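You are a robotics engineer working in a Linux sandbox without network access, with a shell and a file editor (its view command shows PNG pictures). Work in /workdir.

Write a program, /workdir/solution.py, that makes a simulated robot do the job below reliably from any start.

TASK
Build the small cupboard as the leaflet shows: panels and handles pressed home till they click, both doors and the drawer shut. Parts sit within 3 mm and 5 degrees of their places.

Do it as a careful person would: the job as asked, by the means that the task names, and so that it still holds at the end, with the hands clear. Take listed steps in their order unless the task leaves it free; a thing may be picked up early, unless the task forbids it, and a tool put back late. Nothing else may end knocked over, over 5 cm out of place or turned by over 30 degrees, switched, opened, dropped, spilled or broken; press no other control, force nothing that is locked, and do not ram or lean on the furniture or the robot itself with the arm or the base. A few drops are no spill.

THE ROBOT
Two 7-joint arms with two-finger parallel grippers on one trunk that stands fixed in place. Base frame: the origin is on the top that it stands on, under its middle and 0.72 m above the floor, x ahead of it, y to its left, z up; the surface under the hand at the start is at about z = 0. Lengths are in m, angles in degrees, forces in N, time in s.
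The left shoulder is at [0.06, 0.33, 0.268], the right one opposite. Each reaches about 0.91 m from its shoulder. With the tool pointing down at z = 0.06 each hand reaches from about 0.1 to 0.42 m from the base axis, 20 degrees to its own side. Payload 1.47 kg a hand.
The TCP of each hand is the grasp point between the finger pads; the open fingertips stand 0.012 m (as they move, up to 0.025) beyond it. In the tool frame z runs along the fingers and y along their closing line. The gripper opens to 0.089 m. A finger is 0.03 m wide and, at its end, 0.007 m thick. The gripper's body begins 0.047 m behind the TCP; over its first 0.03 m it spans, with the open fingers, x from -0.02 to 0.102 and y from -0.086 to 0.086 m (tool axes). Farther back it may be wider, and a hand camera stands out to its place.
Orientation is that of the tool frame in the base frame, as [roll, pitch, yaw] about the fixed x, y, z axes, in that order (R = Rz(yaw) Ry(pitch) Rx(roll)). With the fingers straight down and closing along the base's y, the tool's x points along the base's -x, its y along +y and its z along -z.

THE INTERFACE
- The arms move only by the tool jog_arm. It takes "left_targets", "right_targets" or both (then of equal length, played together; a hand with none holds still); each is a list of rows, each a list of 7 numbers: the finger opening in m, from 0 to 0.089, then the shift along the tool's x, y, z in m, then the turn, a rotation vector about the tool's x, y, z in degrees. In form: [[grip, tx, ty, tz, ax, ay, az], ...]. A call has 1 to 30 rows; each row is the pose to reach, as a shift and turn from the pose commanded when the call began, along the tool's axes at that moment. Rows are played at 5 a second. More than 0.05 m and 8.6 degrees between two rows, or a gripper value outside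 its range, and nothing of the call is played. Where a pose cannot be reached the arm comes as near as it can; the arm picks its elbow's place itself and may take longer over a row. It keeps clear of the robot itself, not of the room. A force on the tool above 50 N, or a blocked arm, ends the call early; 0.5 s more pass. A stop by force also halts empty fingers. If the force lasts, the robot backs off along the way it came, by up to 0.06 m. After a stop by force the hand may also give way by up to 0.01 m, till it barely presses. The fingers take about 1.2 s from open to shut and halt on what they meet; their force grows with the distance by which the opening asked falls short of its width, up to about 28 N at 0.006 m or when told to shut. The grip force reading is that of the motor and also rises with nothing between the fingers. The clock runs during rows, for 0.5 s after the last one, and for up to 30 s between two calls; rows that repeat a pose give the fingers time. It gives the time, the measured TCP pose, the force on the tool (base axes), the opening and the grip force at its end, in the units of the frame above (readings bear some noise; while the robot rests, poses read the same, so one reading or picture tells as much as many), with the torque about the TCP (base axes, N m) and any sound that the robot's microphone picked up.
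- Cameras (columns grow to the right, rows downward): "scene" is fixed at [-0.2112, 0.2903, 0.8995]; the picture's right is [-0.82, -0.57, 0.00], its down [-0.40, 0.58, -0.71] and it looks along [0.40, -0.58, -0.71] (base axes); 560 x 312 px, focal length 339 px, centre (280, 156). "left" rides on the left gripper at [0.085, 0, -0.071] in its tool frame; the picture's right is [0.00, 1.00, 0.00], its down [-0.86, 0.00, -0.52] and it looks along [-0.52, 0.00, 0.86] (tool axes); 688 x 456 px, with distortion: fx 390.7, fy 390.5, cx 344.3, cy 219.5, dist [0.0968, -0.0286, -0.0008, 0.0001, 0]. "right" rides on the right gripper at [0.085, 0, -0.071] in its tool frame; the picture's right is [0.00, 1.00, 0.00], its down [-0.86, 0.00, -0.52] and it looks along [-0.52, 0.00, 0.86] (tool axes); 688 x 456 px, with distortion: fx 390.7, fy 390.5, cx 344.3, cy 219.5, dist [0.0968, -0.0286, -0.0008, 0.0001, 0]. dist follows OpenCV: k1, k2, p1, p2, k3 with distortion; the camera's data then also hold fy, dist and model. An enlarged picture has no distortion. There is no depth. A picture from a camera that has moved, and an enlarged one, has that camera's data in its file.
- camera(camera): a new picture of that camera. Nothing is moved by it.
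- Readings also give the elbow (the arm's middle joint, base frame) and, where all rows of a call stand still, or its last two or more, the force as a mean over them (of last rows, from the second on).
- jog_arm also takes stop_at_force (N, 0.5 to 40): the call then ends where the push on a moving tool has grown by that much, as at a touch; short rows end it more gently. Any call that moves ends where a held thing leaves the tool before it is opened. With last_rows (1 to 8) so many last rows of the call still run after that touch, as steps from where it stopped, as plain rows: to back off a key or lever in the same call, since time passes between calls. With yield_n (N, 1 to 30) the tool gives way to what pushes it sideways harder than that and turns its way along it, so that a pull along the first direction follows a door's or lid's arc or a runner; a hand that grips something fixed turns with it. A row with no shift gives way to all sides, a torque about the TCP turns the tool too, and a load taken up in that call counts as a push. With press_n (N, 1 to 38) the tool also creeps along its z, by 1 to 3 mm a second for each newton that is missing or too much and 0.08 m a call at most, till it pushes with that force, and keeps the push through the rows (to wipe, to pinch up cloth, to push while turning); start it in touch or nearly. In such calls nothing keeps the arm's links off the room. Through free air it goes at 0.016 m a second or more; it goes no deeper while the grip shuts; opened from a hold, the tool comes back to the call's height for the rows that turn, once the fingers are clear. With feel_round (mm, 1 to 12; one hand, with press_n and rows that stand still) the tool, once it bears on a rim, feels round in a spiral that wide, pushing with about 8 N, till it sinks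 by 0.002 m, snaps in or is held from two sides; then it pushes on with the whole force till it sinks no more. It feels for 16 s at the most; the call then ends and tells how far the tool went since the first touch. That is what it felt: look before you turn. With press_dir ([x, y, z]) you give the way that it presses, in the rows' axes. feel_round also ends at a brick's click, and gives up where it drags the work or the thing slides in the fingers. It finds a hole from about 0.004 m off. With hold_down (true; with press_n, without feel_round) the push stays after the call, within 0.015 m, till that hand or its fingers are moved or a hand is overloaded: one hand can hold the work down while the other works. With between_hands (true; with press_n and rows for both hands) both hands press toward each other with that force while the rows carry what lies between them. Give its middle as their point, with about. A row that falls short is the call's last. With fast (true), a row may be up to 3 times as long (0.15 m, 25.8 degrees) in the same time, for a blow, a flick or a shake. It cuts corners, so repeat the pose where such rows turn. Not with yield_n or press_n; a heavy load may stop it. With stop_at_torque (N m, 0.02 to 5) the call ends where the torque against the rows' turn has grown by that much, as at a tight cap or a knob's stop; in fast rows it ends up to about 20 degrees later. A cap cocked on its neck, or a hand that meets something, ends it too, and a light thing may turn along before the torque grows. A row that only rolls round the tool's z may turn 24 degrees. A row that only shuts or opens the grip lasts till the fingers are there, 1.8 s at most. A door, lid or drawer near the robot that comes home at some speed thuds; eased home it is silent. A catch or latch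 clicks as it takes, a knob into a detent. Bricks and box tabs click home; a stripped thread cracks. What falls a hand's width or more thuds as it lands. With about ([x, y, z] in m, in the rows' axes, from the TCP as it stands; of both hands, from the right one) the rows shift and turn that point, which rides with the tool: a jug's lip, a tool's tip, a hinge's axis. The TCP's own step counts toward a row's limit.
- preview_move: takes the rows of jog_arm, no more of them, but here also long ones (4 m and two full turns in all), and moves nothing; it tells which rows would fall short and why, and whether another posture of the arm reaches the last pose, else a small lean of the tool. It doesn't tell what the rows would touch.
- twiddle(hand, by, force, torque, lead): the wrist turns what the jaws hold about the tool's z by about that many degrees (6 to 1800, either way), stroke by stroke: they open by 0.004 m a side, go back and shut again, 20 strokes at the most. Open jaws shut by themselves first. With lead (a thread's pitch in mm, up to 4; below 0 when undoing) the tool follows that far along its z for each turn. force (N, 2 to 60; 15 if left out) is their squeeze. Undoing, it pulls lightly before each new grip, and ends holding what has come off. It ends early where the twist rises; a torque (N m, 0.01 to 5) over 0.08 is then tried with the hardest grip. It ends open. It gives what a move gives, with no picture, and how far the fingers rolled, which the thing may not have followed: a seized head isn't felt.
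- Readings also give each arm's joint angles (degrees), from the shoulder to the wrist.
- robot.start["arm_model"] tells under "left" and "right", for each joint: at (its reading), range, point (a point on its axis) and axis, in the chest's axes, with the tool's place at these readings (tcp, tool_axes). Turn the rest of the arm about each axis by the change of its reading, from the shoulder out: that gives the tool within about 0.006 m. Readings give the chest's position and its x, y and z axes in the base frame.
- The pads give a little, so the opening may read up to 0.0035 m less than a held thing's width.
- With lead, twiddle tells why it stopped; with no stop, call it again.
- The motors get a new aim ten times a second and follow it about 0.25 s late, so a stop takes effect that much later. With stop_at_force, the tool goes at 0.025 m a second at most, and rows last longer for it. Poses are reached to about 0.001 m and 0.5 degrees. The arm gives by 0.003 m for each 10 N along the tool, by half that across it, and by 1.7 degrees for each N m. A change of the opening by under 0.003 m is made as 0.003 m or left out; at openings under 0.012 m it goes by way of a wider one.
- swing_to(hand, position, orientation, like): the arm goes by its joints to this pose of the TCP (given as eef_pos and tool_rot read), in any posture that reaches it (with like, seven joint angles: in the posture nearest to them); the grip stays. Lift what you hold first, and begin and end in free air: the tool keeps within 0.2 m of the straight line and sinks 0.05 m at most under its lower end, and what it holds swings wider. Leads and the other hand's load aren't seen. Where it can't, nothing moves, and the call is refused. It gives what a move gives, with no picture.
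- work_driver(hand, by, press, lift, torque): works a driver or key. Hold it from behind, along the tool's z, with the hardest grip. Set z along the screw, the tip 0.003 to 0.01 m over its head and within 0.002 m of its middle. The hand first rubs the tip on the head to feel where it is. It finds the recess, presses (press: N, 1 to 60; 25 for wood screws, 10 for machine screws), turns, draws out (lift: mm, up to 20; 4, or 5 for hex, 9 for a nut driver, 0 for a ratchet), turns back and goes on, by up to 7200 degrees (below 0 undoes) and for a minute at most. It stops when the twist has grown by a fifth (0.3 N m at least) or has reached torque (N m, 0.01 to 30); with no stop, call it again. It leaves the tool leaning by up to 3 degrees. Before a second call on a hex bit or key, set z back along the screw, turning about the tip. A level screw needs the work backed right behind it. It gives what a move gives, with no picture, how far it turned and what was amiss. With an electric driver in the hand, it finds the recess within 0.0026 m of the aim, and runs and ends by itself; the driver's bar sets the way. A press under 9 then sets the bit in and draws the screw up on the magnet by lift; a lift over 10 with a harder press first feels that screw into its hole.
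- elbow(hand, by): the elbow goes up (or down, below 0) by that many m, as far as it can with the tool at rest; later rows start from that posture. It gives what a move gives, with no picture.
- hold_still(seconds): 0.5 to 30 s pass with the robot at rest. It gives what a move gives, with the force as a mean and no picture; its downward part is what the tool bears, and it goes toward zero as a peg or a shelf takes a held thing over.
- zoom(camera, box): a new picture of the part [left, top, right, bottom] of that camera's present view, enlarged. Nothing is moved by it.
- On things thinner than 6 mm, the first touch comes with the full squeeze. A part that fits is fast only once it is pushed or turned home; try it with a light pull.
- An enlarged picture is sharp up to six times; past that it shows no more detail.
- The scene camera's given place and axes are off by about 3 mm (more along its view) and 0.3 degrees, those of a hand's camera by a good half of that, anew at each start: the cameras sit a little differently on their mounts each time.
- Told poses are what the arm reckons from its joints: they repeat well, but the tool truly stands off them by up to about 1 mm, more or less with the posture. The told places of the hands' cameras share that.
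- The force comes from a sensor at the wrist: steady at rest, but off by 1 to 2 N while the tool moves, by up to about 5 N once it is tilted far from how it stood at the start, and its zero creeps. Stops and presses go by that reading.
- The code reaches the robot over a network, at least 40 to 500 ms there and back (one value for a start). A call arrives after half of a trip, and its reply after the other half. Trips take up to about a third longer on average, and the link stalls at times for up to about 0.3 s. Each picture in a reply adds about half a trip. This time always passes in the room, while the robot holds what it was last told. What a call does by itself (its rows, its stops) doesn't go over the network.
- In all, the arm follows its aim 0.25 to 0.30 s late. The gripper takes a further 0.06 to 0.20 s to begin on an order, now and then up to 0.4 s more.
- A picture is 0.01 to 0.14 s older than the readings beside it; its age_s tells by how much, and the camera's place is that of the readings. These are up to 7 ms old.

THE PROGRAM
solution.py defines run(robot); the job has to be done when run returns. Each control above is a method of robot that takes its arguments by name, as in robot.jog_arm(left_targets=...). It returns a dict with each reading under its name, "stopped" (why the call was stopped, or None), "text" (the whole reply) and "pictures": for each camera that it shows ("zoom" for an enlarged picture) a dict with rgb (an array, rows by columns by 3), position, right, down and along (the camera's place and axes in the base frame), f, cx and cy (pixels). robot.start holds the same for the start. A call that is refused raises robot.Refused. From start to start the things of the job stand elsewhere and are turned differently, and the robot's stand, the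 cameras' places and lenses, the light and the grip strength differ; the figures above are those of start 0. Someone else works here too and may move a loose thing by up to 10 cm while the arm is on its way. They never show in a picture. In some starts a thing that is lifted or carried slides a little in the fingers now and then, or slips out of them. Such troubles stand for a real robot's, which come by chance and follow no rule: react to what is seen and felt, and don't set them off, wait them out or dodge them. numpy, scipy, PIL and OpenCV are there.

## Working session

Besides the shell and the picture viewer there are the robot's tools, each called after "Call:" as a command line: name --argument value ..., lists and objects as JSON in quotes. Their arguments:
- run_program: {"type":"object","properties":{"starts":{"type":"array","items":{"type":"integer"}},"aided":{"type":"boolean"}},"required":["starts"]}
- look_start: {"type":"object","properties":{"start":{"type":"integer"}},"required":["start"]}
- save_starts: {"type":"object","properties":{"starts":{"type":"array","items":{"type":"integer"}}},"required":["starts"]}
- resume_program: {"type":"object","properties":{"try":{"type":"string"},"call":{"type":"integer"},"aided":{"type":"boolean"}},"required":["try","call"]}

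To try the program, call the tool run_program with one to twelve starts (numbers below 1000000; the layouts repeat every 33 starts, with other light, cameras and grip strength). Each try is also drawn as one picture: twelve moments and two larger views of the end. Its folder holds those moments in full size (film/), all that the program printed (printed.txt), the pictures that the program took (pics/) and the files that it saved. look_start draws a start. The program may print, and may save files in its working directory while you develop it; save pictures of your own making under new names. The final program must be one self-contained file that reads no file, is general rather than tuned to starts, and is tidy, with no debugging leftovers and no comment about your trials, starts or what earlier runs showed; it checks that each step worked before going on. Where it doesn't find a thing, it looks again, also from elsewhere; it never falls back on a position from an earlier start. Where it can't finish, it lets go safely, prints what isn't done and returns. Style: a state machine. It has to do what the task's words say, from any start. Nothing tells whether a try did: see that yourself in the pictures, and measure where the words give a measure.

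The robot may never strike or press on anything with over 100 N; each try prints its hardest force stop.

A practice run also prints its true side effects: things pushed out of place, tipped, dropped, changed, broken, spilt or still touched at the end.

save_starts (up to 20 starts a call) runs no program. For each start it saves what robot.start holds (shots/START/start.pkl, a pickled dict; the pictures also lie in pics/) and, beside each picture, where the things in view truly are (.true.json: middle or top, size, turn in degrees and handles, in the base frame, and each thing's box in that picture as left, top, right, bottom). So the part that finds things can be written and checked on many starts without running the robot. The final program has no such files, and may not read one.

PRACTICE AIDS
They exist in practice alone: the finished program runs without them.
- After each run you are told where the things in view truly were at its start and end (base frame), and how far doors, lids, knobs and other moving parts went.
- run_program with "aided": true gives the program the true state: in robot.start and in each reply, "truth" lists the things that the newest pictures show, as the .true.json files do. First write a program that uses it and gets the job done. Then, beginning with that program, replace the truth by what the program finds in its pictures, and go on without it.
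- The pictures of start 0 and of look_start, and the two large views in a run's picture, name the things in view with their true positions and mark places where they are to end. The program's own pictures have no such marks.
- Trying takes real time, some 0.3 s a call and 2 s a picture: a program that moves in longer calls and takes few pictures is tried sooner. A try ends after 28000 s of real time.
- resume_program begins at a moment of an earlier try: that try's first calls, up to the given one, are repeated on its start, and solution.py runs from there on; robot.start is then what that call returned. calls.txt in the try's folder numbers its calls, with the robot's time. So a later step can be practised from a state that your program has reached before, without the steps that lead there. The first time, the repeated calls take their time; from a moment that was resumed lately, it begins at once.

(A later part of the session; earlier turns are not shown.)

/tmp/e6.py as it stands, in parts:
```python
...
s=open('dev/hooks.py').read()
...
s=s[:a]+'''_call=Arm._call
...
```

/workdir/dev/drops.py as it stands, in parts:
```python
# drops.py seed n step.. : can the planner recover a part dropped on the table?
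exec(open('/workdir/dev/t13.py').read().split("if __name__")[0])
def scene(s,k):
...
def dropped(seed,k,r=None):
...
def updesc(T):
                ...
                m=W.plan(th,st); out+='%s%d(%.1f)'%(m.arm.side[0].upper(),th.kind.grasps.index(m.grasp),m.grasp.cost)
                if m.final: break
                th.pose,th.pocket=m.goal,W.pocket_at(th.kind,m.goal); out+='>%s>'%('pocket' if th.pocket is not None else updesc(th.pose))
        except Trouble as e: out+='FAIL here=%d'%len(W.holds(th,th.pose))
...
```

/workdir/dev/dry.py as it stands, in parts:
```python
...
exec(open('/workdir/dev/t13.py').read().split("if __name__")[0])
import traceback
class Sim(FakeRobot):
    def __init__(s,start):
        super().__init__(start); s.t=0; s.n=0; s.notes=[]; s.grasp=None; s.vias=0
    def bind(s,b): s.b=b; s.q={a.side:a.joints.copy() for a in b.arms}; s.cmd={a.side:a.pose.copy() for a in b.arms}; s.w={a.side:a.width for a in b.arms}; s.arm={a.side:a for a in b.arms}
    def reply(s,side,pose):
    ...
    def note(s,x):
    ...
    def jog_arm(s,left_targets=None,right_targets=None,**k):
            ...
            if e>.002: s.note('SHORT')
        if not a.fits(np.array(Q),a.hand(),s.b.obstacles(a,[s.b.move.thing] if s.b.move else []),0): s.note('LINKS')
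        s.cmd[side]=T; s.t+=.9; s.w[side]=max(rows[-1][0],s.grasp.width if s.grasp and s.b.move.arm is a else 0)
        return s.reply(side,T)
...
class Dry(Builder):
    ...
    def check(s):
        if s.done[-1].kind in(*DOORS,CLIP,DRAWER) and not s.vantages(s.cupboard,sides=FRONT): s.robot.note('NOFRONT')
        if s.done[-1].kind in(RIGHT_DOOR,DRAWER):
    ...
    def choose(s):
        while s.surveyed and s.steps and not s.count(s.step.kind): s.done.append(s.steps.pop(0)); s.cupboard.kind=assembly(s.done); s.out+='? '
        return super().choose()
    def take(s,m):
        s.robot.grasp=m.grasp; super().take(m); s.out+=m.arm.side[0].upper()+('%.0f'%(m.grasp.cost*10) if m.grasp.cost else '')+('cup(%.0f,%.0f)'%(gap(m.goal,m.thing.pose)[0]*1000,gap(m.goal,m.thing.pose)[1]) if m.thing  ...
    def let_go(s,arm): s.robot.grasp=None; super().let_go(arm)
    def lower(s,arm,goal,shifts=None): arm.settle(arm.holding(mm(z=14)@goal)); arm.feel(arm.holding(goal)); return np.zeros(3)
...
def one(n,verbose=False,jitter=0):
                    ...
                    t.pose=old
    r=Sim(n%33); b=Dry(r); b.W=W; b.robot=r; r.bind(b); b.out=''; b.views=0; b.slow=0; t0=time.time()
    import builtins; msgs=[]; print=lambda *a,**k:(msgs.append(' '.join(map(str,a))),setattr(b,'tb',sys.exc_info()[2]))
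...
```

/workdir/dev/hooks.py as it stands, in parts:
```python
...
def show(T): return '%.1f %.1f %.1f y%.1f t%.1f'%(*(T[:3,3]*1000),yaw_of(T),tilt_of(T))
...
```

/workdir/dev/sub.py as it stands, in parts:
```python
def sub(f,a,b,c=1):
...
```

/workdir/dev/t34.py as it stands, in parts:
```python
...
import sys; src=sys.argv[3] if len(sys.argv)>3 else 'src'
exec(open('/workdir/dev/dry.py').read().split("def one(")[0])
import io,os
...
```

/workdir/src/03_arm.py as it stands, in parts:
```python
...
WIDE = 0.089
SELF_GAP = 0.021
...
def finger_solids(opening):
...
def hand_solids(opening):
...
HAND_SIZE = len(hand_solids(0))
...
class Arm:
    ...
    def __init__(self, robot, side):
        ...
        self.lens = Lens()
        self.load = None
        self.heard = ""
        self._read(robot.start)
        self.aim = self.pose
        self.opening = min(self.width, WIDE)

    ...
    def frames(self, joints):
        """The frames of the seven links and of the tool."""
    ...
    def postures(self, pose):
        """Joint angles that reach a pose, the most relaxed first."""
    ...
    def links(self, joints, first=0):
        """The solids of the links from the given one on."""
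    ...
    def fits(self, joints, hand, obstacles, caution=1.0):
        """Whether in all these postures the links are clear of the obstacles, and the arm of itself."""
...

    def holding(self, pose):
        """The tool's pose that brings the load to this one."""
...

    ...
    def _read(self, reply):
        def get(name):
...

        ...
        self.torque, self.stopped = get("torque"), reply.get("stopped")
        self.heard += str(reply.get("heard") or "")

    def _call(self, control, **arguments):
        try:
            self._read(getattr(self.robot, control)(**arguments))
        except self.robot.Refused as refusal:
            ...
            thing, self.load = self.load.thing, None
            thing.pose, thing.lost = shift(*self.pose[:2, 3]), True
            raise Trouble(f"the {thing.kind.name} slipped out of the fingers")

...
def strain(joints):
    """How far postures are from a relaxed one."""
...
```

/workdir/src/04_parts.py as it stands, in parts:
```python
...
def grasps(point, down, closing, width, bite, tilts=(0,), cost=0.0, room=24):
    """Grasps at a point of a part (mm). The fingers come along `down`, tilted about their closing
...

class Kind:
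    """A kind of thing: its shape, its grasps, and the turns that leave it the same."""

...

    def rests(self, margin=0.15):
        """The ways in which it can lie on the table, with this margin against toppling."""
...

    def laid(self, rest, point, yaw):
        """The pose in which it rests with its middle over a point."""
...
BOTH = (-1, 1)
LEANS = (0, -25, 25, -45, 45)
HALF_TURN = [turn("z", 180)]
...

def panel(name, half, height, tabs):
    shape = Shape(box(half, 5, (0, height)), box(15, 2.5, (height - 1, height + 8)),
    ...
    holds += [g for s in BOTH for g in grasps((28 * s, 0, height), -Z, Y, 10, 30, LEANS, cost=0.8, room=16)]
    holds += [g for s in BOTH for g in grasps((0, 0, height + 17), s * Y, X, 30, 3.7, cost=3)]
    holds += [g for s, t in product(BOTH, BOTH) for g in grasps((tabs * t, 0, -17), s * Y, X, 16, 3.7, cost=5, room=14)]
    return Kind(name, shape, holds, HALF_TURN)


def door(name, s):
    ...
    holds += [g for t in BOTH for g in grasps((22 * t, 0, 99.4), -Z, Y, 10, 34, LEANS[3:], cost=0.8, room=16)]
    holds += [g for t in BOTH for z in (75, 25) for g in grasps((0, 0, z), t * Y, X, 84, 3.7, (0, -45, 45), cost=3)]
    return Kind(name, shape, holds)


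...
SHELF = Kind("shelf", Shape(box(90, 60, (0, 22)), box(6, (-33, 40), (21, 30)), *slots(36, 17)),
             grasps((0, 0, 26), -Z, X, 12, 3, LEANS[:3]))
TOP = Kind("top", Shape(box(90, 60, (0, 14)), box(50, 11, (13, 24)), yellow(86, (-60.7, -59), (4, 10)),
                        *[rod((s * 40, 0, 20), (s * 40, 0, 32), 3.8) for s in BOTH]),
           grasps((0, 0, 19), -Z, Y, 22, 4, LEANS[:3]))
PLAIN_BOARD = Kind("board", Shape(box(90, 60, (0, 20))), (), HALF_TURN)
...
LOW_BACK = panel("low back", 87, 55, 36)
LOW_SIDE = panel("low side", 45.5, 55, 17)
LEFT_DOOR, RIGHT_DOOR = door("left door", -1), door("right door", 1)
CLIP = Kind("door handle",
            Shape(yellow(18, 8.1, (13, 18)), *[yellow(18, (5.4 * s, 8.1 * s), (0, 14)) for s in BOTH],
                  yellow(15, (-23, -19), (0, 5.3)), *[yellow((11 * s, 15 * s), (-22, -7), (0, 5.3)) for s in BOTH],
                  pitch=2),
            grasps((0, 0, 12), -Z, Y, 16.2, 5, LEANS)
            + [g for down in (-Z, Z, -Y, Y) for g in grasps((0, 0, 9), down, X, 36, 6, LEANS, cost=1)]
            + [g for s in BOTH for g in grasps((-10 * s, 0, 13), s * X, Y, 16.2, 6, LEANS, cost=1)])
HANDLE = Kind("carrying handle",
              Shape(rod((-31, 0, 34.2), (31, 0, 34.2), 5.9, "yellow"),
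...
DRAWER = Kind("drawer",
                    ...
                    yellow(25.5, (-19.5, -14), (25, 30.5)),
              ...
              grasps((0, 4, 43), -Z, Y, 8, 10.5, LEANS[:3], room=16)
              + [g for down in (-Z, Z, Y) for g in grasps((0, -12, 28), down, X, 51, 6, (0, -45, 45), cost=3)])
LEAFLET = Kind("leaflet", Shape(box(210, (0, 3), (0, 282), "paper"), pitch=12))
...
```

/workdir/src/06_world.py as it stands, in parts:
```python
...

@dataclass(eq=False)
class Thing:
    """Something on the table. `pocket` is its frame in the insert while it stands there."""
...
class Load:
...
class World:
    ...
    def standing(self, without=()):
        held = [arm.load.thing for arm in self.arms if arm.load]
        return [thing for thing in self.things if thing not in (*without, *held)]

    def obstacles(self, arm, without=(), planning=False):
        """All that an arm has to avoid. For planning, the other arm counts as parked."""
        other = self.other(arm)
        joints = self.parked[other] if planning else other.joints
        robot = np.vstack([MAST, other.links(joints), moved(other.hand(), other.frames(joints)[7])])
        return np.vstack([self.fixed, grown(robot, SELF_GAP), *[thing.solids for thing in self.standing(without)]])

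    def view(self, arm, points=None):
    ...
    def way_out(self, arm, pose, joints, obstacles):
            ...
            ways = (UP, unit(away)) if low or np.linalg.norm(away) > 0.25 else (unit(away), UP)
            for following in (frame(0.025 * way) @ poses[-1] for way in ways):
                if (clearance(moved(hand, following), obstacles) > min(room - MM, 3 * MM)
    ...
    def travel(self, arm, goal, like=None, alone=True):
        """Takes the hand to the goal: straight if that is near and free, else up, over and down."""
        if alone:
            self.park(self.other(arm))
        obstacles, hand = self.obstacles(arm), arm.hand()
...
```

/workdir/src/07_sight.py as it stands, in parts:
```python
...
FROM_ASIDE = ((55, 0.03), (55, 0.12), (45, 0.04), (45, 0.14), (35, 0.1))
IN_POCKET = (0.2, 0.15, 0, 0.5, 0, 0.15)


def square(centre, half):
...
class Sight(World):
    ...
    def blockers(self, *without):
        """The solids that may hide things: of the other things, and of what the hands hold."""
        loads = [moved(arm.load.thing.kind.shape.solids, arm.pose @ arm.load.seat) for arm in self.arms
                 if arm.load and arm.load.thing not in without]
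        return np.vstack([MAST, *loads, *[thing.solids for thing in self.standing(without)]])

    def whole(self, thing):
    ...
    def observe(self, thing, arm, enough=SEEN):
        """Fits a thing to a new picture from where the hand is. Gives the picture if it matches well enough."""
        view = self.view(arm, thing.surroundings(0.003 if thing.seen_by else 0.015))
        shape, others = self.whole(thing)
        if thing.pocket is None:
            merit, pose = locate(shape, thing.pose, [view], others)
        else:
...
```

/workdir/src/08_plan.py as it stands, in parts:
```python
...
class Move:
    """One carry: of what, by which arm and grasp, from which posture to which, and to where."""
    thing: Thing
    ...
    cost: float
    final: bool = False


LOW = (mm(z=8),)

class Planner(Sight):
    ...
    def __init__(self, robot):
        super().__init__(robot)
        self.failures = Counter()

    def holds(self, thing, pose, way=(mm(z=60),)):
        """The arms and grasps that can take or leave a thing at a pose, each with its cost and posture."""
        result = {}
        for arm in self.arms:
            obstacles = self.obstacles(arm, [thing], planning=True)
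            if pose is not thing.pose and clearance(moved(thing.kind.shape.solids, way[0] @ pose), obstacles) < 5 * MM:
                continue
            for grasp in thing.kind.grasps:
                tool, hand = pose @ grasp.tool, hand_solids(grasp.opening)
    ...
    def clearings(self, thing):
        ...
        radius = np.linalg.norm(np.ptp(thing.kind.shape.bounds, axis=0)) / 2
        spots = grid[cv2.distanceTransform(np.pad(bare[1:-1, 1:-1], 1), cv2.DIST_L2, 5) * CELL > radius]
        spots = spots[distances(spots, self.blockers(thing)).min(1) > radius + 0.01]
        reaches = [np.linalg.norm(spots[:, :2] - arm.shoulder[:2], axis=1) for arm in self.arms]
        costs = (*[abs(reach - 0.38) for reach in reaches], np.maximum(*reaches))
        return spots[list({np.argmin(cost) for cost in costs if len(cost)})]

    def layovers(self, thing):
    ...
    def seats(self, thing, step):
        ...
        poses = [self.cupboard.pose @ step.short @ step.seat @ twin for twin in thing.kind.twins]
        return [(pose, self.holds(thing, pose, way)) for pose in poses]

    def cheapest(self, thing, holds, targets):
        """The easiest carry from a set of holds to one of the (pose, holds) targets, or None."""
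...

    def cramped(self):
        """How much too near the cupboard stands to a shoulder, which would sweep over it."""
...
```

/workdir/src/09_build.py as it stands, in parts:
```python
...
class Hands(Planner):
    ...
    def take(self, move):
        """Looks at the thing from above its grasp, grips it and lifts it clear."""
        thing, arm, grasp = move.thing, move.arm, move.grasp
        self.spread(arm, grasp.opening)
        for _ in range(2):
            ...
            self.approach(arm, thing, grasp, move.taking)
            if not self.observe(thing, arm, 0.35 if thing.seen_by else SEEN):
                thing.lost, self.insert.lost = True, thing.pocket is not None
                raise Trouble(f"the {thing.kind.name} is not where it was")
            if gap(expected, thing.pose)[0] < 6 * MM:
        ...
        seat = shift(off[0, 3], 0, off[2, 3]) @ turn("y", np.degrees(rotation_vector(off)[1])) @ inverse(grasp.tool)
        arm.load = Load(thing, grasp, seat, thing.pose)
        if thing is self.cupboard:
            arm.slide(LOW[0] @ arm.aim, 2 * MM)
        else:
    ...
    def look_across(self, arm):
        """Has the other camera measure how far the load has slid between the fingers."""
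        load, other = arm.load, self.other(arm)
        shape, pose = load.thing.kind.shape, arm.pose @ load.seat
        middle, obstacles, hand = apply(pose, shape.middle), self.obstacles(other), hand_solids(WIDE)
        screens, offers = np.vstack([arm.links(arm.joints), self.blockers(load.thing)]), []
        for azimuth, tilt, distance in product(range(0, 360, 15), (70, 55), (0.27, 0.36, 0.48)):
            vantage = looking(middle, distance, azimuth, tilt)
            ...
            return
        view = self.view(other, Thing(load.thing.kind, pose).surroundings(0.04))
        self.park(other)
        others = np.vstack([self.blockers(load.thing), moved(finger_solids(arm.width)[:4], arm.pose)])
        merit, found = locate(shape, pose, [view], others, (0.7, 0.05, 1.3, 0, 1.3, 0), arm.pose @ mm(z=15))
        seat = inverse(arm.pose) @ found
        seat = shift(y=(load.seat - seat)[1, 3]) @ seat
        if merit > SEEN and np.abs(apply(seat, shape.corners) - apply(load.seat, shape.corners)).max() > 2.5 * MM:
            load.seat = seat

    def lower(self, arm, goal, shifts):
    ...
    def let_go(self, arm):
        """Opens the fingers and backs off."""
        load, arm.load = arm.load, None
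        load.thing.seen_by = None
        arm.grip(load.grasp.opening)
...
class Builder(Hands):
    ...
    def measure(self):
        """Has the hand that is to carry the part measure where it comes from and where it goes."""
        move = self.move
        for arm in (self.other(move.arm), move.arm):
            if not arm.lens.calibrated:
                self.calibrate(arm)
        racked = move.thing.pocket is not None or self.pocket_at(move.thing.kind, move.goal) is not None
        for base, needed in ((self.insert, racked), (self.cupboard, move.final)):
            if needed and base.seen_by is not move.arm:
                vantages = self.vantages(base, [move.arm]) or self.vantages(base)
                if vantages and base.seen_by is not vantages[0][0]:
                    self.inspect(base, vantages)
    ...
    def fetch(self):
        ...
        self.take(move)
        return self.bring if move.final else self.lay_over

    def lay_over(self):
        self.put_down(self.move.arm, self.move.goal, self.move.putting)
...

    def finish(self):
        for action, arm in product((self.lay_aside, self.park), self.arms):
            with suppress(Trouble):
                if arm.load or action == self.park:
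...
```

```bash
cd /workdir && cat > /tmp/e.py <<'EOF'
import sys; sys.path.insert(0,'/workdir/dev')
from sub import sub
# ---- held things follow the hand
sub('src/03_arm.py','''        self.load = None
        self.heard = ""
''','''        self.load = None
        self.presenting = False
        self.heard = ""
''')
sub('src/03_arm.py','''        self.heard += str(reply.get("heard") or "")
''','''        self.heard += str(reply.get("heard") or "")
        if self.load:
            self.load.thing.pose = self.pose @ self.load.seat
''')
sub('src/03_arm.py','''    def _call(self, control, **arguments):
        try:''','''    def _call(self, control, **arguments):
        before = self.pose
        try:''')
sub('src/03_arm.py','thing.pose, thing.lost = shift(*self.pose[:2, 3]), True','thing.pose, thing.lost = shift(*(before + self.pose)[:2, 3] / 2), True')
sub('src/03_arm.py','''    def holding(self, pose):''','''    def holds(self, thing):
        return self.load is not None and self.load.thing is thing

    def holding(self, pose):''')
sub('src/06_world.py','''        held = [arm.load.thing for arm in self.arms if arm.load]
        return [thing for thing in self.things if thing not in (*without, *held)]
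''','''        return [thing for thing in self.things if thing not in without and not any(a.holds(thing) for a in self.arms)]
''')
sub('src/06_world.py','''        """All that an arm has to avoid. For planning, the other arm counts as parked."""
        other = self.other(arm)
        joints = self.parked[other] if planning else other.joints
        robot = np.vstack([MAST, other.links(joints), moved(other.hand(), other.frames(joints)[7])])
        return np.vstack([self.fixed, grown(robot, SELF_GAP), *[thing.solids for thing in self.standing(without)]])
''','''        """All that an arm has to avoid. For planning, the other arm counts as parked unless it presents its load."""
        other = self.other(arm)
        joints = self.parked[other] if planning and not other.presenting else other.joints
        hand = moved(other.hand(), other.frames(joints)[7])
        robot = grown(np.vstack([MAST, other.links(joints), hand[:HAND_SIZE]]), SELF_GAP)
        load = [] if any(map(other.holds, without)) else [hand[HAND_SIZE:]]
        return np.vstack([self.fixed, robot, *load, *[thing.solids for thing in self.standing(without)]])
''')
sub('src/06_world.py','''        if alone:
            self.park(self.other(arm))''','''        if alone and not self.other(arm).presenting:
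            self.park(self.other(arm))''')
sub('src/06_world.py','''            for following in (frame(0.025 * way) @ poses[-1] for way in ways):''','''            for following in (frame(0.025 * way) @ poses[-1] for way in ways):''')
sub('src/07_sight.py','''        """The solids that may hide things: of the other things, and of what the hands hold."""
        loads = [moved(arm.load.thing.kind.shape.solids, arm.pose @ arm.load.seat) for arm in self.arms
                 if arm.load and arm.load.thing not in without]
        return np.vstack([MAST, *loads, *[thing.solids for thing in self.standing(without)]])
''','''        """The solids that may hide things: of the other things, and of fingers that hold something."""
        fingers = [moved(finger_solids(arm.width)[:4], arm.pose) for arm in self.arms if arm.load]
        return np.vstack([MAST, *fingers, *[thing.solids for thing in self.things if thing not in without]])
''')
sub('src/07_sight.py','''        view = self.view(arm, thing.surroundings(0.003 if thing.seen_by else 0.015))
        shape, others = self.whole(thing)
        if thing.pocket is None:
''','''        handed = self.other(arm).holds(thing)
        view = self.view(arm, thing.surroundings(0.035 if handed else 0.003 if thing.seen_by else 0.015))
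        shape, others = self.whole(thing)
        if handed:
            merit, pose = locate(shape, thing.pose, [view], others, IN_HAND, self.other(arm).pose @ mm(z=15))
        elif thing.pocket is None:
''')
sub('src/07_sight.py','''IN_POCKET = (0.2, 0.15, 0, 0.5, 0, 0.15)
''','''IN_POCKET = (0.2, 0.15, 0, 0.5, 0, 0.15)
IN_HAND = (0.7, 0.1, 1.0, 0, 1.3, 0)
''')
# look_across via observe
sub('src/09_build.py','''        load, other = arm.load, self.other(arm)
        shape, pose = load.thing.kind.shape, arm.pose @ load.seat
        middle, obstacles, hand = apply(pose, shape.middle), self.obstacles(other), hand_solids(WIDE)
        screens, offers = np.vstack([arm.links(arm.joints), self.blockers(load.thing)]), []
''','''        load, thing, other = arm.load, arm.load.thing, self.other(arm)
        middle, obstacles, hand = thing.middle, self.obstacles(other), hand_solids(WIDE)
        screens, offers = np.vstack([arm.links(arm.joints), MAST, *[each.solids for each in self.standing()]]), []
''')
sub('src/09_build.py','''        view = self.view(other, Thing(load.thing.kind, pose).surroundings(0.04))
        self.park(other)
        others = np.vstack([self.blockers(load.thing), moved(finger_solids(arm.width)[:4], arm.pose)])
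        merit, found = locate(shape, pose, [view], others, (0.7, 0.05, 1.3, 0, 1.3, 0), arm.pose @ mm(z=15))
        seat = inverse(arm.pose) @ found
        seat = shift(y=(load.seat - seat)[1, 3]) @ seat
        if merit > SEEN and np.abs(apply(seat, shape.corners) - apply(load.seat, shape.corners)).max() > 2.5 * MM:
            load.seat = seat
''','''        self.observe(thing, other)
        seat = inverse(arm.pose) @ thing.pose
        seat = shift(y=(load.seat - seat)[1, 3]) @ seat
        if np.abs(apply(seat - load.seat, thing.kind.shape.corners)).max() > 2.5 * MM:
            load.seat = seat
        self.park(other)
''')
# take with handover
sub('src/09_build.py','''        """Looks at the thing from above its grasp, grips it and lifts it clear."""
        thing, arm, grasp = move.thing, move.arm, move.grasp
''','''        """Looks at the thing from behind its grasp, grips it, and lifts it clear or has the other hand let go."""
        thing, arm, grasp, giver = move.thing, move.arm, move.grasp, self.other(move.arm)
''')
sub('src/09_build.py','''            if not self.observe(thing, arm, 0.35 if thing.seen_by else SEEN):
                thing.lost, self.insert.lost = True, thing.pocket is not None
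''','''            if not self.observe(thing, arm, 0.35 if thing.seen_by else SEEN) and not giver.presenting:
                thing.lost, self.insert.lost = True, thing.pocket is not None
''')
sub('src/09_build.py','''        arm.load = Load(thing, grasp, seat, thing.pose)
        if thing is self.cupboard:
''','''        arm.load = Load(thing, grasp, seat, None if giver.presenting else thing.pose)
        if giver.presenting:
            self.let_go(giver)
        elif thing is self.cupboard:
''')
sub('src/09_build.py','''        load, arm.load = arm.load, None
''','''        load, arm.load, arm.presenting = arm.load, None, False
''')
sub('src/09_build.py','''        for arm in self.arms:
            if arm.load and arm.load.origin is None:
                self.lay_aside(arm)
''','''        self.left.presenting = self.right.presenting = False
        for arm in self.arms:
            if arm.load and arm.load.origin is None:
                self.lay_aside(arm)
''')
sub('src/09_build.py','''    def finish(self):
''','''    def finish(self):
        self.left.presenting = self.right.presenting = False
''')
sub('src/09_build.py','''        move = self.move
        for arm in (self.other(move.arm), move.arm):
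            if not arm.lens.calibrated:
                self.calibrate(arm)
        racked = move.thing.pocket is not None or self.pocket_at(move.thing.kind, move.goal) is not None
        for base, needed in ((self.insert, racked), (self.cupboard, move.final)):
            if needed and base.seen_by is not move.arm:
                vantages = self.vantages(base, [move.arm]) or self.vantages(base)
''','''        move, last = self.move, self.move.then or self.move
        for arm in (self.other(move.arm), move.arm):
            if not arm.lens.calibrated:
                self.calibrate(arm)
        racking = self.pocket_at(move.thing.kind, last.goal) is not None
        for base, arm in ((self.insert, last.arm if racking else move.thing.pocket is not None and move.arm),
                          (self.cupboard, last.final and last.arm)):
            if arm and base.seen_by is not arm:
                vantages = self.vantages(base, [arm]) or self.vantages(base)
''')
sub('src/09_build.py','''        return self.bring if move.final else self.lay_over

''','''        return self.present if move.then else self.bring if move.final else self.lay_over

    def present(self):
        """Holds the part out for the other hand to take."""
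        arm = self.move.arm
        self.travel(arm, arm.holding(self.move.goal), self.move.putting)
        arm.presenting, self.move = True, self.move.then
        return self.fetch

''')
# ---- planner
sub('src/08_plan.py','''    """One carry: of what, by which arm and grasp, from which posture to which, and to where."""''','''    """One carry: of what, by which arm and grasp, from which posture to which, and to where. `then` is the
    carry by the other hand, if that takes the thing over in the air."""''')
sub('src/08_plan.py','''    final: bool = False

''','''    final: bool = False
    then: "Move" = None

''')
sub('src/08_plan.py','''        self.failures = Counter()
''','''        self.failures = Counter()
        self.meeting = cache(self.meeting)
''')
sub('src/08_plan.py','''    def holds(self, thing, pose, way=(mm(z=60),)):
        """The arms and grasps that can take or leave a thing at a pose, each with its cost and posture."""
        result = {}
''','''    def holds(self, thing, pose, way=(mm(z=60),), exact=False):
        """The arms and grasps that can take or leave a thing at a pose, each with its cost and posture."""
        result, usable = {}, [grasp for grasp in thing.kind.grasps if not exact or grasp.cost < MAKESHIFT]
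''')
sub('src/08_plan.py','for grasp in thing.kind.grasps:','for grasp in usable:')
sub('src/08_plan.py','return [(pose, self.holds(thing, pose, way)) for pose in poses]','return [(pose, self.holds(thing, pose, way, exact=True)) for pose in poses]')
a=open('/workdir/src/08_plan.py').read()
i,j=a.index('    def cheapest'),a.index('    def cramped')
a=a[:i]+'''    def meeting(self, thing, giver, given, taken):
        """A pose in the air in which a thing can pass from one grasp to the other, with both postures; or None."""
        arms, pair = (giver, self.other(giver)), (given, taken)
        ways = [grasp.tool @ np.array([mm(z=-back) for back in (0, 50, 100)]) for grasp in pair]
        hands = [hand_solids(grasp.opening) for grasp in pair]
        if clearance(*map(moved, hands, ways)) < SELF_GAP + 4 * MM:
            return None
        across = unit((ways[1][2] - ways[0][2])[:3, 3]) * np.sign(arms[1].shoulder[1])
        aligned = frame(rotation=Rotation.align_vectors([Y], [across])[0].as_matrix())
        turns = [turn("z", yaw) @ turn("y", roll) @ aligned for yaw in (0, -35, 35) for roll in range(0, 360, 45)]
        turns.sort(key=lambda T: (T @ (given.tool + taken.tool))[2, 2])
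        obstacles = [self.obstacles(arm, [thing], planning=True) for arm in arms]
        for T, place in product(turns[:15], ((0.36, 0, 0.3), (0.32, 0, 0.42))):
            pose = frame(place) @ T @ frame(-(given.tool + taken.tool)[:3, 3] / 2)
            chains = [clearance(moved(np.vstack([hand, moved(thing.kind.shape.solids, inverse(way[0]))]), pose @ way),
                                near) > 0.025 and self.follow(arm, pose @ way, hand, near)
                      for arm, hand, way, near in zip(arms, hands, ways, obstacles)]
            if all(chain and strain(chain[0]) < 1.5 for chain in chains):
                return pose, chains[0][0], chains[1][0]
        return None

    def cheapest(self, thing, holds, targets):
        """The easiest carry from a set of holds to one of the (pose, holds) targets, by one hand if that can
        be done and else by both; or None."""
        pairs = [(cost + more + 0.2 * (last[0] is not self.cupboard.seen_by) + 5 * (first != last)
                  + 0.5 * sum(self.failures[thing, arm, grasp] for arm, grasp in {first, last}),
                  first, last, taking, putting, goal)
                 for first, (cost, taking) in holds.items() for goal, there in targets
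                 for last, (more, putting) in there.items() if first == last or first[0] is not last[0]]
        for cost, first, last, taking, putting, goal in sorted(pairs, key=by_merit)[:100]:
            if first == last:
                return Move(thing, *first, taking, putting, goal, cost)
            if meeting := self.meeting(thing, *first, last[1]):
                pose, giving, receiving = meeting
                return Move(thing, *first, taking, giving, pose, cost, then=Move(thing, *last, receiving, putting, goal, 0))
        return None

    def plan(self, thing, step):
        """The next carry that brings a part towards its seat."""
        self.meeting.cache_clear()
        here, targets, stations = self.holds(thing, thing.pose), self.seats(thing, step), []
        if move := self.make_way(thing, step, least(targets)):
            return move
        for hops in range(4 if here else 0):
            if move := self.cheapest(thing, here, targets):
                (move.then or move).final = hops == 0
                return move
            stations = stations or [(pose, self.holds(thing, pose, exact=self.pocket_at(thing.kind, pose) is not None))
                                    for pose in self.layovers(thing)]
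            targets = [(pose, {key: (cost + move.cost, joints) for key, (cost, joints) in holds.items()})
                       for pose, holds in stations if (move := self.cheapest(thing, holds, targets))]
        raise Impasse(f"no hand can bring the {thing.kind.name} to its seat")

'''+a[j:]
open('/workdir/src/08_plan.py','w').write(a)
# ---- grasps
sub('src/04_parts.py','''class Kind:
''','''def tipping(closing, width, ways, limits):
    """Grasps in which the fingers stay within two limits (mm) along two ways, so that a small part can be
    taken as it lies on the one side and be put down on the other."""
    ways, result = np.array(ways), []
    for shares in ((1, 0.7), (0.7, 1)):
        down = unit(shares @ ways)
        point = np.linalg.pinv(ways) @ (limits - 16 * np.abs(ways @ np.cross(closing, down)))
        result += grasps(point, down, closing, width, 0, cost=MAKESHIFT, room=16)
    return result


class Kind:
''')
sub('src/04_parts.py','''@dataclass(eq=False)
class Grasp:''','''MAKESHIFT = 3       # grasps from this cost on serve only to pick up what lies badly


@dataclass(eq=False)
class Grasp:''')
sub('src/04_parts.py','''    holds += [g for s in BOTH for g in grasps((0, 0, height + 17), s * Y, X, 30, 3.7, cost=3)]
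    holds += [g for s, t in product(BOTH, BOTH) for g in grasps((tabs * t, 0, -17), s * Y, X, 16, 3.7, cost=5, room=14)]
    return Kind(name, shape, holds, HALF_TURN)
''','''    for s in BOTH:
        holds += grasps((0, 0, height + 17.5), s * Y, X, 30, 3.5, cost=MAKESHIFT, room=14)
        holds += [g for t in BOTH for g in grasps((tabs * t, 0, -17.5), s * Y, X, 16, 3.5, cost=MAKESHIFT, room=14)]
    return Kind(name, shape, holds + by_faces(half, height), HALF_TURN)
''')
sub('src/04_parts.py','''def panel(name,''','''def by_faces(half, height):
    """Grasps on a panel's faces, over its lower edge or the lower part of a side edge."""
    edges = (((0, 0, 0), Z), ((half, 0, 16), -X), ((-half, 0, 16), X))
    return [g for point, down in edges for g in grasps(point, down, Y, 10, 20, LEANS, cost=MAKESHIFT, room=16)]


def panel(name,''')
sub('src/04_parts.py','''    holds += [g for t in BOTH for z in (75, 25) for g in grasps((0, 0, z), t * Y, X, 84, 3.7, (0, -45, 45), cost=3)]
    return Kind(name, shape, holds)
''','''    for t in BOTH:
        holds += [g for z in (22, 72) for g in grasps((0, 0, z), t * Y, X, 84, 3.7, LEANS[:3], cost=MAKESHIFT)]
        holds += grasps((-38.85 * s, 0, 111), t * Y, X, 6.3, 3.5, cost=MAKESHIFT, room=14)
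    return Kind(name, shape, holds + by_faces(42, 99.4))
''')
sub('src/04_parts.py','''            + [g for down in (-Z, Z, -Y, Y) for g in grasps((0, 0, 9), down, X, 36, 6, LEANS, cost=1)]
            + [g for s in BOTH for g in grasps((-10 * s, 0, 13), s * X, Y, 16.2, 6, LEANS, cost=1)])
''','''            + [g for down in (-Z, Z, Y) for g in grasps((0, 0, 9), down, X, 36, 6, LEANS, cost=1)]
            + [g for s in BOTH for g in tipping(Y, 16.2, (-Z, s * X), (-6.5, 16.5))]
            + [g for s in BOTH for g in tipping(X, 36, (Y, s * Z), (6.8, 9 * s + 7.7))]
            + tipping(X, 36, (Z, (0, -0.65, 0.76)), (16.7, 17.5)))
''')
sub('src/04_parts.py','''             grasps((0, 0, 26), -Z, X, 12, 3, LEANS[:3]))''','''             grasps((0, 0, 26), -Z, X, 12, 3, LEANS[:3]) + by_edges(22))''')
sub('src/04_parts.py','''           grasps((0, 0, 19), -Z, Y, 22, 4, LEANS[:3]))''','''           grasps((0, 0, 19), -Z, Y, 22, 4, LEANS[:3]) + by_edges(14))''')
sub('src/04_parts.py','''def panel(name,''','''def by_edges(thickness):
    """Grasps on a board's faces, over each of its edges."""
    return [g for s in BOTH for x, y, down in ((90, 0, -X), (55, 60, -Y), (-55, 60, -Y))
            for g in grasps((x * s, y * s, thickness / 2), down * s, Z, thickness, 20, LEANS[:3], cost=MAKESHIFT, room=16)]


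def panel(name,''')
sub('src/04_parts.py','''              + [g for down in (-Z, Z, Y) for g in grasps((0, -12, 28), down, X, 51, 6, (0, -45, 45), cost=3)])''','''              + [g for s in BOTH for g in grasps((74.75 * s, 70, 43), -Z, X, 2.5, 10.5, LEANS, MAKESHIFT, room=16)]
              + [g for down in (-Z, Z, Y) for g in grasps((0, -17, 28), down, X, 51, 6, LEANS, cost=MAKESHIFT)])''')
sub('src/04_parts.py','def by_faces(half, height):','def by_faces(half):'); sub('src/04_parts.py','by_faces(half, height)','by_faces(half)'); sub('src/04_parts.py','by_faces(42, 99.4)','by_faces(42)')
sub('dev/drops.py',"                if m.final: break\n","                if m.then: m=m.then; out+='=%s%d'%(m.arm.side[0].upper(),th.kind.grasps.index(m.grasp))\n                if m.final: break\n")
EOF
python /tmp/e.py; export OMP_NUM_THREADS=1 OPENBLAS_NUM_THREADS=1; (python -W ignore dev/drops.py 0 6 0 1 3 8 9 > /tmp/d1.txt 2>&1 & python -W ignore dev/drops.py 0 12 5 > /tmp/d2.txt 2>&1;  python -W ignore dev/drops.py 0 5 7 11 12 13 >> /tmp/d2.txt 2>&1; wait); cat /tmp/d1.txt /tmp/d2.txt
```

```text
0/0 L28 tall back up+x at 0.50,0.24 gap40: L3(0.0) 2s
0/1 L23 tall back up+y at 0.50,0.04 gap32: R28(3.0)=L0 1s
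0/2 L27 tall back up+x at 0.38,-0.27 gap3: L3(0.0) 2s
0/3 L15 tall back up+y at 0.49,-0.01 gap18: R29(3.0)=L3 1s
0/4 L23 tall back up+x at 0.45,-0.11 gap23: R46(3.0)=L0 2s
0/5 L11 tall back up+y at 0.47,-0.09 gap14: L27(3.0)=R0 1s
1/0 L17 tall side up+x at 0.37,-0.12 gap17: L24(2.6) 1s
1/1 L17 tall side up+y at 0.45,0.08 gap16: R28(3.0)=L3 1s
1/2 L28 tall side up+x at 0.49,0.08 gap37: L4(1.0) 1s
1/3 L32 tall side up+y at 0.35,0.10 gap6: R29(3.0)=L0 1s
1/4 L14 tall side up+x at 0.27,0.08 gap12: R48(3.0)=L0 1s
1/5 L12 tall side up+y at 0.36,0.03 gap13: R29(3.0)=L3 1s
3/0 L31 left door up+z at 0.46,0.26 gap11: L3(0.0) 0s
3/1 L14 left door up-z at 0.29,0.07 gap9: R47(3.0)=L0 0s
3/2 L15 left door up-y at 0.43,-0.13 gap22: L31(3.0)=R3 0s
3/3 L20 left door up-x at 0.41,-0.19 gap29: FAIL here=0 0s
3/4 L6 left door up+y at 0.23,-0.24 gap30: L14(3.0)=R0 0s
3/5 L32 left door up+z at 0.32,0.23 gap17: L0(0.0) 0s
8/0 L25 low back up+x at 0.32,0.23 gap40: R22(2.6) 1s
8/1 L17 low back up+y at 0.28,-0.07 gap13: R29(3.0)=L11 1s
8/2 L17 low back up+z at 0.27,-0.09 gap30: L3(0.0) 1s
8/3 L11 low back up-z at 0.23,-0.17 gap29: FAIL here=12 9s
8/4 L5 low back up+x at 0.19,0.04 gap13: R46(3.0)=L3 1s
8/5 L13 low back up+y at 0.18,0.33 gap4: R28(3.0)=L6 1s
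9/0 L8 low side up+x at 0.16,0.11 gap14: R53(3.0)=L6 1s
9/1 L22 low side up+y at 0.30,0.17 gap13: R31(3.0)=L6 1s
9/2 L31 low side up+z at 0.19,0.20 gap29: FAIL here=0 1s
9/3 L12 low side up-z at 0.20,0.18 gap25: FAIL here=25 9s
9/4 L12 low side up+x at 0.23,0.17 gap16: L20(2.6) 1s
9/5 L30 low side up+y at 0.09,0.17 gap16: FAIL here=0 1s
5/0 L22 door handle up+x at 0.43,-0.31 gap40: FAIL here=0 1s
5/1 L27 door handle up+z at 0.37,-0.44 gap18: R4(1.8) 0s
5/2 L25 door handle up+x at 0.33,-0.43 gap40: FAIL here=0 0s
5/3 L4 door handle up-y at 0.26,0.01 gap4: FAIL here=0 1s
5/4 L4 door handle up-x at 0.34,-0.32 gap15: FAIL here=0 0s
5/5 L17 door handle up-z at 0.34,-0.26 gap30: FAIL here=10 31s
5/6 L14 door handle up-x at 0.41,-0.38 gap40: FAIL here=0 0s
5/7 L32 door handle up-z at 0.32,-0.12 gap12: FAIL here=0 0s
5/8 L23 door handle up+x at 0.53,-0.53 gap16: FAIL here=0 0s
5/9 L28 door handle up+z at 0.26,-0.07 gap18: L11(2.0)>+z>L5(0.0) 27s
5/10 L25 door handle up+x at 0.24,-0.41 gap40: FAIL here=0 0s
5/11 L2 door handle up-y at 0.21,-0.46 gap40: R48(3.0)>+z>L0(0.0) 21s
7/0 L26 shelf up+z at 0.26,-0.15 gap4: L0(0.0) 0s
7/1 L25 shelf up+y at 0.29,-0.06 gap15: R30(3.0)=L0 0s
7/2 L21 shelf up-x at 0.34,-0.22 gap10: L4(1.0) 0s
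7/3 L17 shelf up-y at 0.23,-0.26 gap40: R21(3.0)=L0 0s
7/4 L28 shelf up+x at 0.29,-0.13 gap13: R27(3.0)=L3 0s
11/0 L4 top up+z at 0.38,-0.10 gap40: L3(0.0) 0s
11/1 L1 top up+x at 0.37,-0.47 gap40: R27(3.0)=L0 0s
11/2 L17 top up-y at 0.38,-0.40 gap11: R21(3.0)=L3 0s
11/3 L15 top up-z at 0.43,-0.46 gap8: FAIL here=0 0s
11/4 L27 top up-x at 0.41,-0.38 gap36: L15(3.0)=R3 0s
12/0 L30 carrying handle up-y at 0.25,-0.12 gap40: L15(0.0)>+z>L0(0.0) 10s
12/1 L28 carrying handle up+z at 0.35,-0.27 gap40: L0(0.0) 1s
12/2 L26 carrying handle up-y at 0.22,-0.34 gap40: R16(1.0)>+z>L0(0.0) 10s
12/3 L11 carrying handle up+z at 0.50,-0.35 gap9: FAIL here=0 0s
12/4 L7 carrying handle up-y at 0.19,-0.39 gap40: R12(0.0)>+z>L3(0.0) 9s
13/0 L21 drawer up-x at 0.38,-0.25 gap40: R0(0.0) 0s
13/1 L31 drawer up+x at 0.49,-0.28 gap40: R19(4.8)=L3 0s
13/2 L26 drawer up+z at 0.37,-0.28 gap40: L3(0.0) 0s
13/3 L31 drawer up-z at 0.42,-0.19 gap40: R29(3.0)>-y>R3(0.0) 23s
13/4 L5 drawer up-y at 0.27,-0.32 gap40: R0(0.0) 0s
```

```bash
cd /workdir && cat > dev/t35.py <<'EOF'
exec(open('/workdir/dev/drops.py').read().split("if __name__")[0].replace("exec(open('/workdir/dev/t13.py').read().split(\"","")) if 0 else None
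src=open('/workdir/dev/drops.py').read(); exec(src[:src.rindex("if __name__")])
K={k.name:k for k in (CLIP,LOW_BACK,LOW_SIDE,LEFT_DOOR)}[sys.argv[1]]
R=K.rests(.05); print([(updesc(r),np.round(r[2,:3],2)) for r in R], len(K.rests()))
for i,g in enumerate(K.grasps):
    row=[(updesc(r),lowest(moved(hand_solids(g.opening),r@g.tool))*1000,lowest(moved(finger_solids(g.width)[:2],r@g.tool))*1000,180-tilt_of(r@g.tool)) for r in R]
    ok=['%s(%.0f)'%(n,t) for n,l,f,t in row if l>.5 and t<75]
    near=['%s[%.1f,%.1f,%.0f]'%(n,l,f,t) for n,l,f,t in row if l<=.5 and t<66]
    if g.cost>=3: print(i,'w%.0f c%.1f'%(g.width*1000,g.cost),'closed %.1f'%(1000*clearance(moved(finger_solids(g.width+MM),g.tool),K.shape.solids)),ok,near)
EOF
python -W ignore dev/t35.py 'door handle'
```

```text
[('+x', array([1., 0., 0.])), ('+z', array([0., 0., 1.])), ('+x', array([0.98, 0.2 , 0.  ])), ('-y', array([ 0., -1.,  0.])), ('-x', array([-1.,  0.,  0.])), ('-z', array([-0.,  0., -1.])), ('-x', array([-0.98,  0.2 ,  0.  ])), ('-z', array([ 0.  ,  0.65, -0.76]))] 6
40 w16 c3.0 closed 0.5 ['+z(35)'] ['+x[-28.8,1.5,55]', '+x[-29.4,0.1,56]']
41 w16 c3.0 closed 0.5 ['+x(55)', '+z(35)'] ['+x[-1.3,0.1,56]']
42 w16 c3.0 closed 0.5 ['+x(35)', '+z(55)'] ['+x[-1.2,0.1,37]']
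43 w16 c3.0 closed 0.5 ['+x(35)'] ['+z[-23.8,6.5,55]', '+x[-1.2,0.1,37]']
44 w16 c3.0 closed 0.5 ['+z(35)', '-x(55)'] ['-x[-1.3,0.1,56]']
45 w16 c3.0 closed 0.5 ['+z(35)'] ['-x[-28.8,1.5,55]', '-x[-29.4,0.1,56]']
46 w16 c3.0 closed 0.5 ['-x(35)'] ['+z[-23.8,6.5,55]', '-x[-1.2,0.1,37]']
47 w16 c3.0 closed 0.5 ['+z(55)', '-x(35)'] ['-x[-1.2,0.1,37]']
48 w36 c3.0 closed 0.5 ['+z(55)', '-y(35)'] []
49 w36 c3.0 closed 0.5 ['-y(35)'] ['+z[-29.4,1.3,55]']
50 w36 c3.0 closed 0.5 ['+z(35)'] ['-y[-29.4,1.3,55]']
51 w36 c3.0 closed 0.5 ['+z(35)', '-y(55)'] []
52 w36 c3.0 closed 0.5 ['-y(35)'] ['-z[-29.4,1.3,55]']
53 w36 c3.0 closed 0.5 ['-y(35)', '-z(55)'] []
54 w36 c3.0 closed 0.5 ['-y(55)', '-z(35)'] []
55 w36 c3.0 closed 0.5 ['-z(35)'] ['-y[-29.4,1.3,55]']
56 w36 c3.0 closed 0.5 ['-z(17)', '-z(24)'] []
57 w36 c3.0 closed 0.5 ['-z(17)', '-z(24)'] []
58 w36 c3.0 closed 0.5 ['-z(24)', '-z(16)'] []
59 w36 c3.0 closed 0.5 ['-z(24)', '-z(16)'] []
```

```bash
cd /workdir && cat > dev/t36.py <<'EOF'
src=open('/workdir/dev/drops.py').read(); exec(src[:src.rindex("if __name__")])
for seed in map(int,sys.argv[2:]):
    s,W,st,th,j=dropped(seed,int(sys.argv[1]),seed); print(seed,'L',s,show(th.pose),th.pose[2,:3])
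    for arm in W.arms:
        ob=W.obstacles(arm,[th],planning=True)
        for i,g in enumerate(th.kind.grasps):
            T=th.pose@g.tool; h=hand_solids(g.opening); so=moved(h,T)
            if lowest(so)>.5*MM and T[2,2]<-.3:
                P=arm.postures(T); print(' ',arm.side[0],i,'tilt %.0f clear %.0f'%(180-tilt_of(T),1000*clearance(so,ob)),len(P),np.int32(P[0]) if len(P) else '',[arm.fits(p,h,ob) for p in P[:3]])
EOF
python -W ignore dev/t36.py 5 0 8 | head -40
```

```text
0 L 22 427.70 -325.51 18.00 yaw -139.66 tilt 90.00 [1. 0. 0.]
  l 41 tilt 55 clear -8 0  []
  l 42 tilt 35 clear -3 0  []
  l 43 tilt 35 clear -3 0  []
  r 41 tilt 55 clear -8 9 [ 16  44   0  94 -19  93 164] [np.False_, np.False_, np.False_]
  r 42 tilt 35 clear -3 16 [ 12  28   0 115 -16  69 -17] [True, True, True]
  r 43 tilt 35 clear -3 15 [ 12  28   0 115 -16  69 162] [True, True, True]
8 L 23 519.44 -539.52 18.00 yaw -177.16 tilt 90.00 [1. 0. 0.]
  l 41 tilt 55 clear 2 0  []
  l 42 tilt 35 clear 2 0  []
  l 43 tilt 35 clear 2 0  []
  r 41 tilt 55 clear 2 0  []
  r 42 tilt 35 clear 2 13 [-17  55   0  66 -11  91 -17] [np.False_, np.False_, np.False_]
  r 43 tilt 35 clear 2 7 [-17  55   0  66 -11  91 162] [np.False_, np.False_, np.False_]
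```

```bash
cd /workdir && cat > /tmp/e.py <<'EOF'
import sys; sys.path.insert(0,'/workdir/dev')
from sub import sub
sub('src/04_parts.py','''            + [g for s in BOTH for g in tipping(Y,''','''            + [g for s in BOTH for z, closing, width in ((22.5, Y, 16.2), (9, Z, 18))
               for g in grasps((0, 0, z), s * X, closing, width, 0, cost=MAKESHIFT, room=16)]
            + [g for s in BOTH for g in tipping(Y,''')
sub('src/08_plan.py','''        spots = grid[cv2.distanceTransform(np.pad(bare[1:-1, 1:-1], 1), cv2.DIST_L2, 5) * CELL > radius]
        spots = spots[distances(spots, self.blockers(thing)).min(1) > radius + 0.01]
        reaches = [np.linalg.norm(spots[:, :2] - arm.shoulder[:2], axis=1) for arm in self.arms]
        costs = (*[abs(reach - 0.38) for reach in reaches], np.maximum(*reaches))
        return spots[list({np.argmin(cost) for cost in costs if len(cost)})]
''','''        room = cv2.distanceTransform(np.pad(bare[1:-1, 1:-1], 1), cv2.DIST_L2, 5) * CELL
        spots, room = grid[room > radius], room[room > radius]
        room = np.minimum(room, distances(spots, self.blockers(thing)).min(1) - 0.01)
        spots, room = spots[room > radius], room[room > radius]
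        reaches = [np.linalg.norm(spots[:, :2] - arm.shoulder[:2], axis=1) for arm in self.arms]
        costs = (*[abs(reach - 0.38) for reach in reaches], 2 * np.maximum(*reaches))
        return spots[list({np.argmin(cost - 2 * np.minimum(room, 0.12)) for cost in costs if len(cost)})]
''')
# dry run: dropped parts
sub('dev/dry.py',"        s.robot.grasp=m.grasp; super().take(m)","        s.robot.grasps[m.arm.side]=m.grasp; super().take(m)")
sub('dev/dry.py',"def let_go(s,arm): s.robot.grasp=None;","def let_go(s,arm): s.robot.grasps[arm.side]=None;")
sub('dev/dry.py',"s.grasp=None; s.vias=0","s.grasps={}; s.vias=0")
sub('dev/dry.py',"s.grasp.width if s.grasp and s.b.move.arm is a else 0","s.grasps[side].width if s.grasps.get(side) else 0")
sub('dev/dry.py',"(' ' if m.final else '>')","(' ' if m.final else '=' if m.then else '>')")
sub('dev/dry.py',"            s.robot.note('NOFRONT')","") if 0 else None
sub('dev/dry.py',"        return super().choose()","""        if s.surveyed and s.steps and DROP and len(s.done) not in s.dropped and not s.placed and s.checked and not s.cramped():
            s.dropped.add(len(s.done)); th=next(t for t in s.things if t.kind is s.step.kind); rng=s.random; a,b=th.middle,s.cupboard.middle; R=th.kind.rests(); old=th.pose,th.pocket; th.pocket=None
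            for _ in range(50):
                p=a+rng.uniform()*(b-a)+rng.normal(size=3)*.05; th.pose=th.kind.laid(R[rng.integers(len(R))] if th.kind not in(SHELF,TOP,DRAWER) else np.eye(4),p,rng.uniform(0,360))
                if p[0]>.1 and clearance(th.solids,np.vstack([s.blockers(th),*[x.links(s.parked[x])[:1] for x in s.arms]]))>.003:
                    try: s.plan(th,s.step)
                    except Trouble: s.out+='X'; continue
                    break
            else: th.pose,th.pocket=old
        return super().choose()""")
sub('dev/dry.py',"b.out=''; b.views=0; b.slow=0; t0","b.out=''; b.dropped=set(); b.views=0; b.slow=0; t0")
sub('dev/dry.py',"import traceback\n","import traceback\nDROP=os.environ.get('DROP')\n")
sub('dev/dry.py',"s.b.obstacles(a,[s.b.move.thing] if s.b.move else []),0)","s.b.obstacles(a,[s.b.move.thing] if s.b.move else []),0)")
EOF
python /tmp/e.py; export OMP_NUM_THREADS=1 OPENBLAS_NUM_THREADS=1; (DROP=1 python -W ignore dev/dry.py 7 0 > /tmp/d1.txt 2>&1 & python -W ignore dev/t36.py 3 3 | head -12;  python -W ignore dev/drops.py 0 12 5 > /tmp/d2.txt 2>&1; wait); cat /tmp/d1.txt /tmp/d2.txt
```

```text
3 L 20 381.14 -150.69 42.00 yaw -49.90 tilt 90.00 [-1.  0.  0.]
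  l 1 tilt 65 clear -28 0  []
  l 6 tilt 45 clear -1 0  []
  l 9 tilt 45 clear -1 0  []
  l 46 tilt 45 clear -23 21 [ 49  33  15 135  25 -35 161] [True, True, True]
  l 48 tilt 65 clear -30 15 [ 61  47   0 134  11 -67   0] [np.False_, np.False_, np.False_]
  l 50 tilt 45 clear -23 23 [ 61  31   0 136  14 -33  -4] [True, True, True]
  l 62 tilt 0 clear -4 10 [  43   33   15   95  -10   52 -167] [True, True, True]
  l 63 tilt 25 clear -3 23 [  55   21    0  123  -12   10 -162] [True, True, True]
  l 64 tilt 25 clear -7 6 [  43   64   30   42  -21  101 -165] [True, True, True]
  l 65 tilt 45 clear -10 24 [ 50  26  15 132  32 -27 155] [True, True, True]
  l 66 tilt 45 clear -13 0  []
 7 L L L L L XR30>L L30>L L L XXXL30=R8 XR R L R F4(55,19) z0.59 t81| left 0 calls 474 t1026 views 54 vias 7 slow 2.1 cpu 123
 0 R R L R R R R R R R R R R>R R F4(55,19) z0.40 t97| left 0 calls 424 t915 views 51 vias 8 slow 0.2 cpu 30
5/0 L22 door handle up+x at 0.43,-0.31 gap40: FAIL here=4 21s
5/1 L27 door handle up+z at 0.37,-0.44 gap18: R4(1.8) 0s
5/2 L25 door handle up+x at 0.33,-0.43 gap40: FAIL here=4 31s
5/3 L4 door handle up-y at 0.26,0.01 gap4: FAIL here=0 0s
5/4 L4 door handle up-x at 0.34,-0.32 gap15: FAIL here=8 19s
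5/5 L17 door handle up-z at 0.34,-0.26 gap30: FAIL here=10 23s
5/6 L14 door handle up-x at 0.41,-0.38 gap40: FAIL here=4 22s
5/7 L32 door handle up-z at 0.32,-0.12 gap12: FAIL here=0 0s
5/8 L23 door handle up+x at 0.53,-0.53 gap16: FAIL here=0 0s
5/9 L28 door handle up+z at 0.26,-0.07 gap18: L11(2.0)>+z>L5(0.0) 14s
5/10 L25 door handle up+x at 0.24,-0.41 gap40: FAIL here=3 29s
5/11 L2 door handle up-y at 0.21,-0.46 gap40: R56(3.0)>+z>L0(0.0) 21s
```

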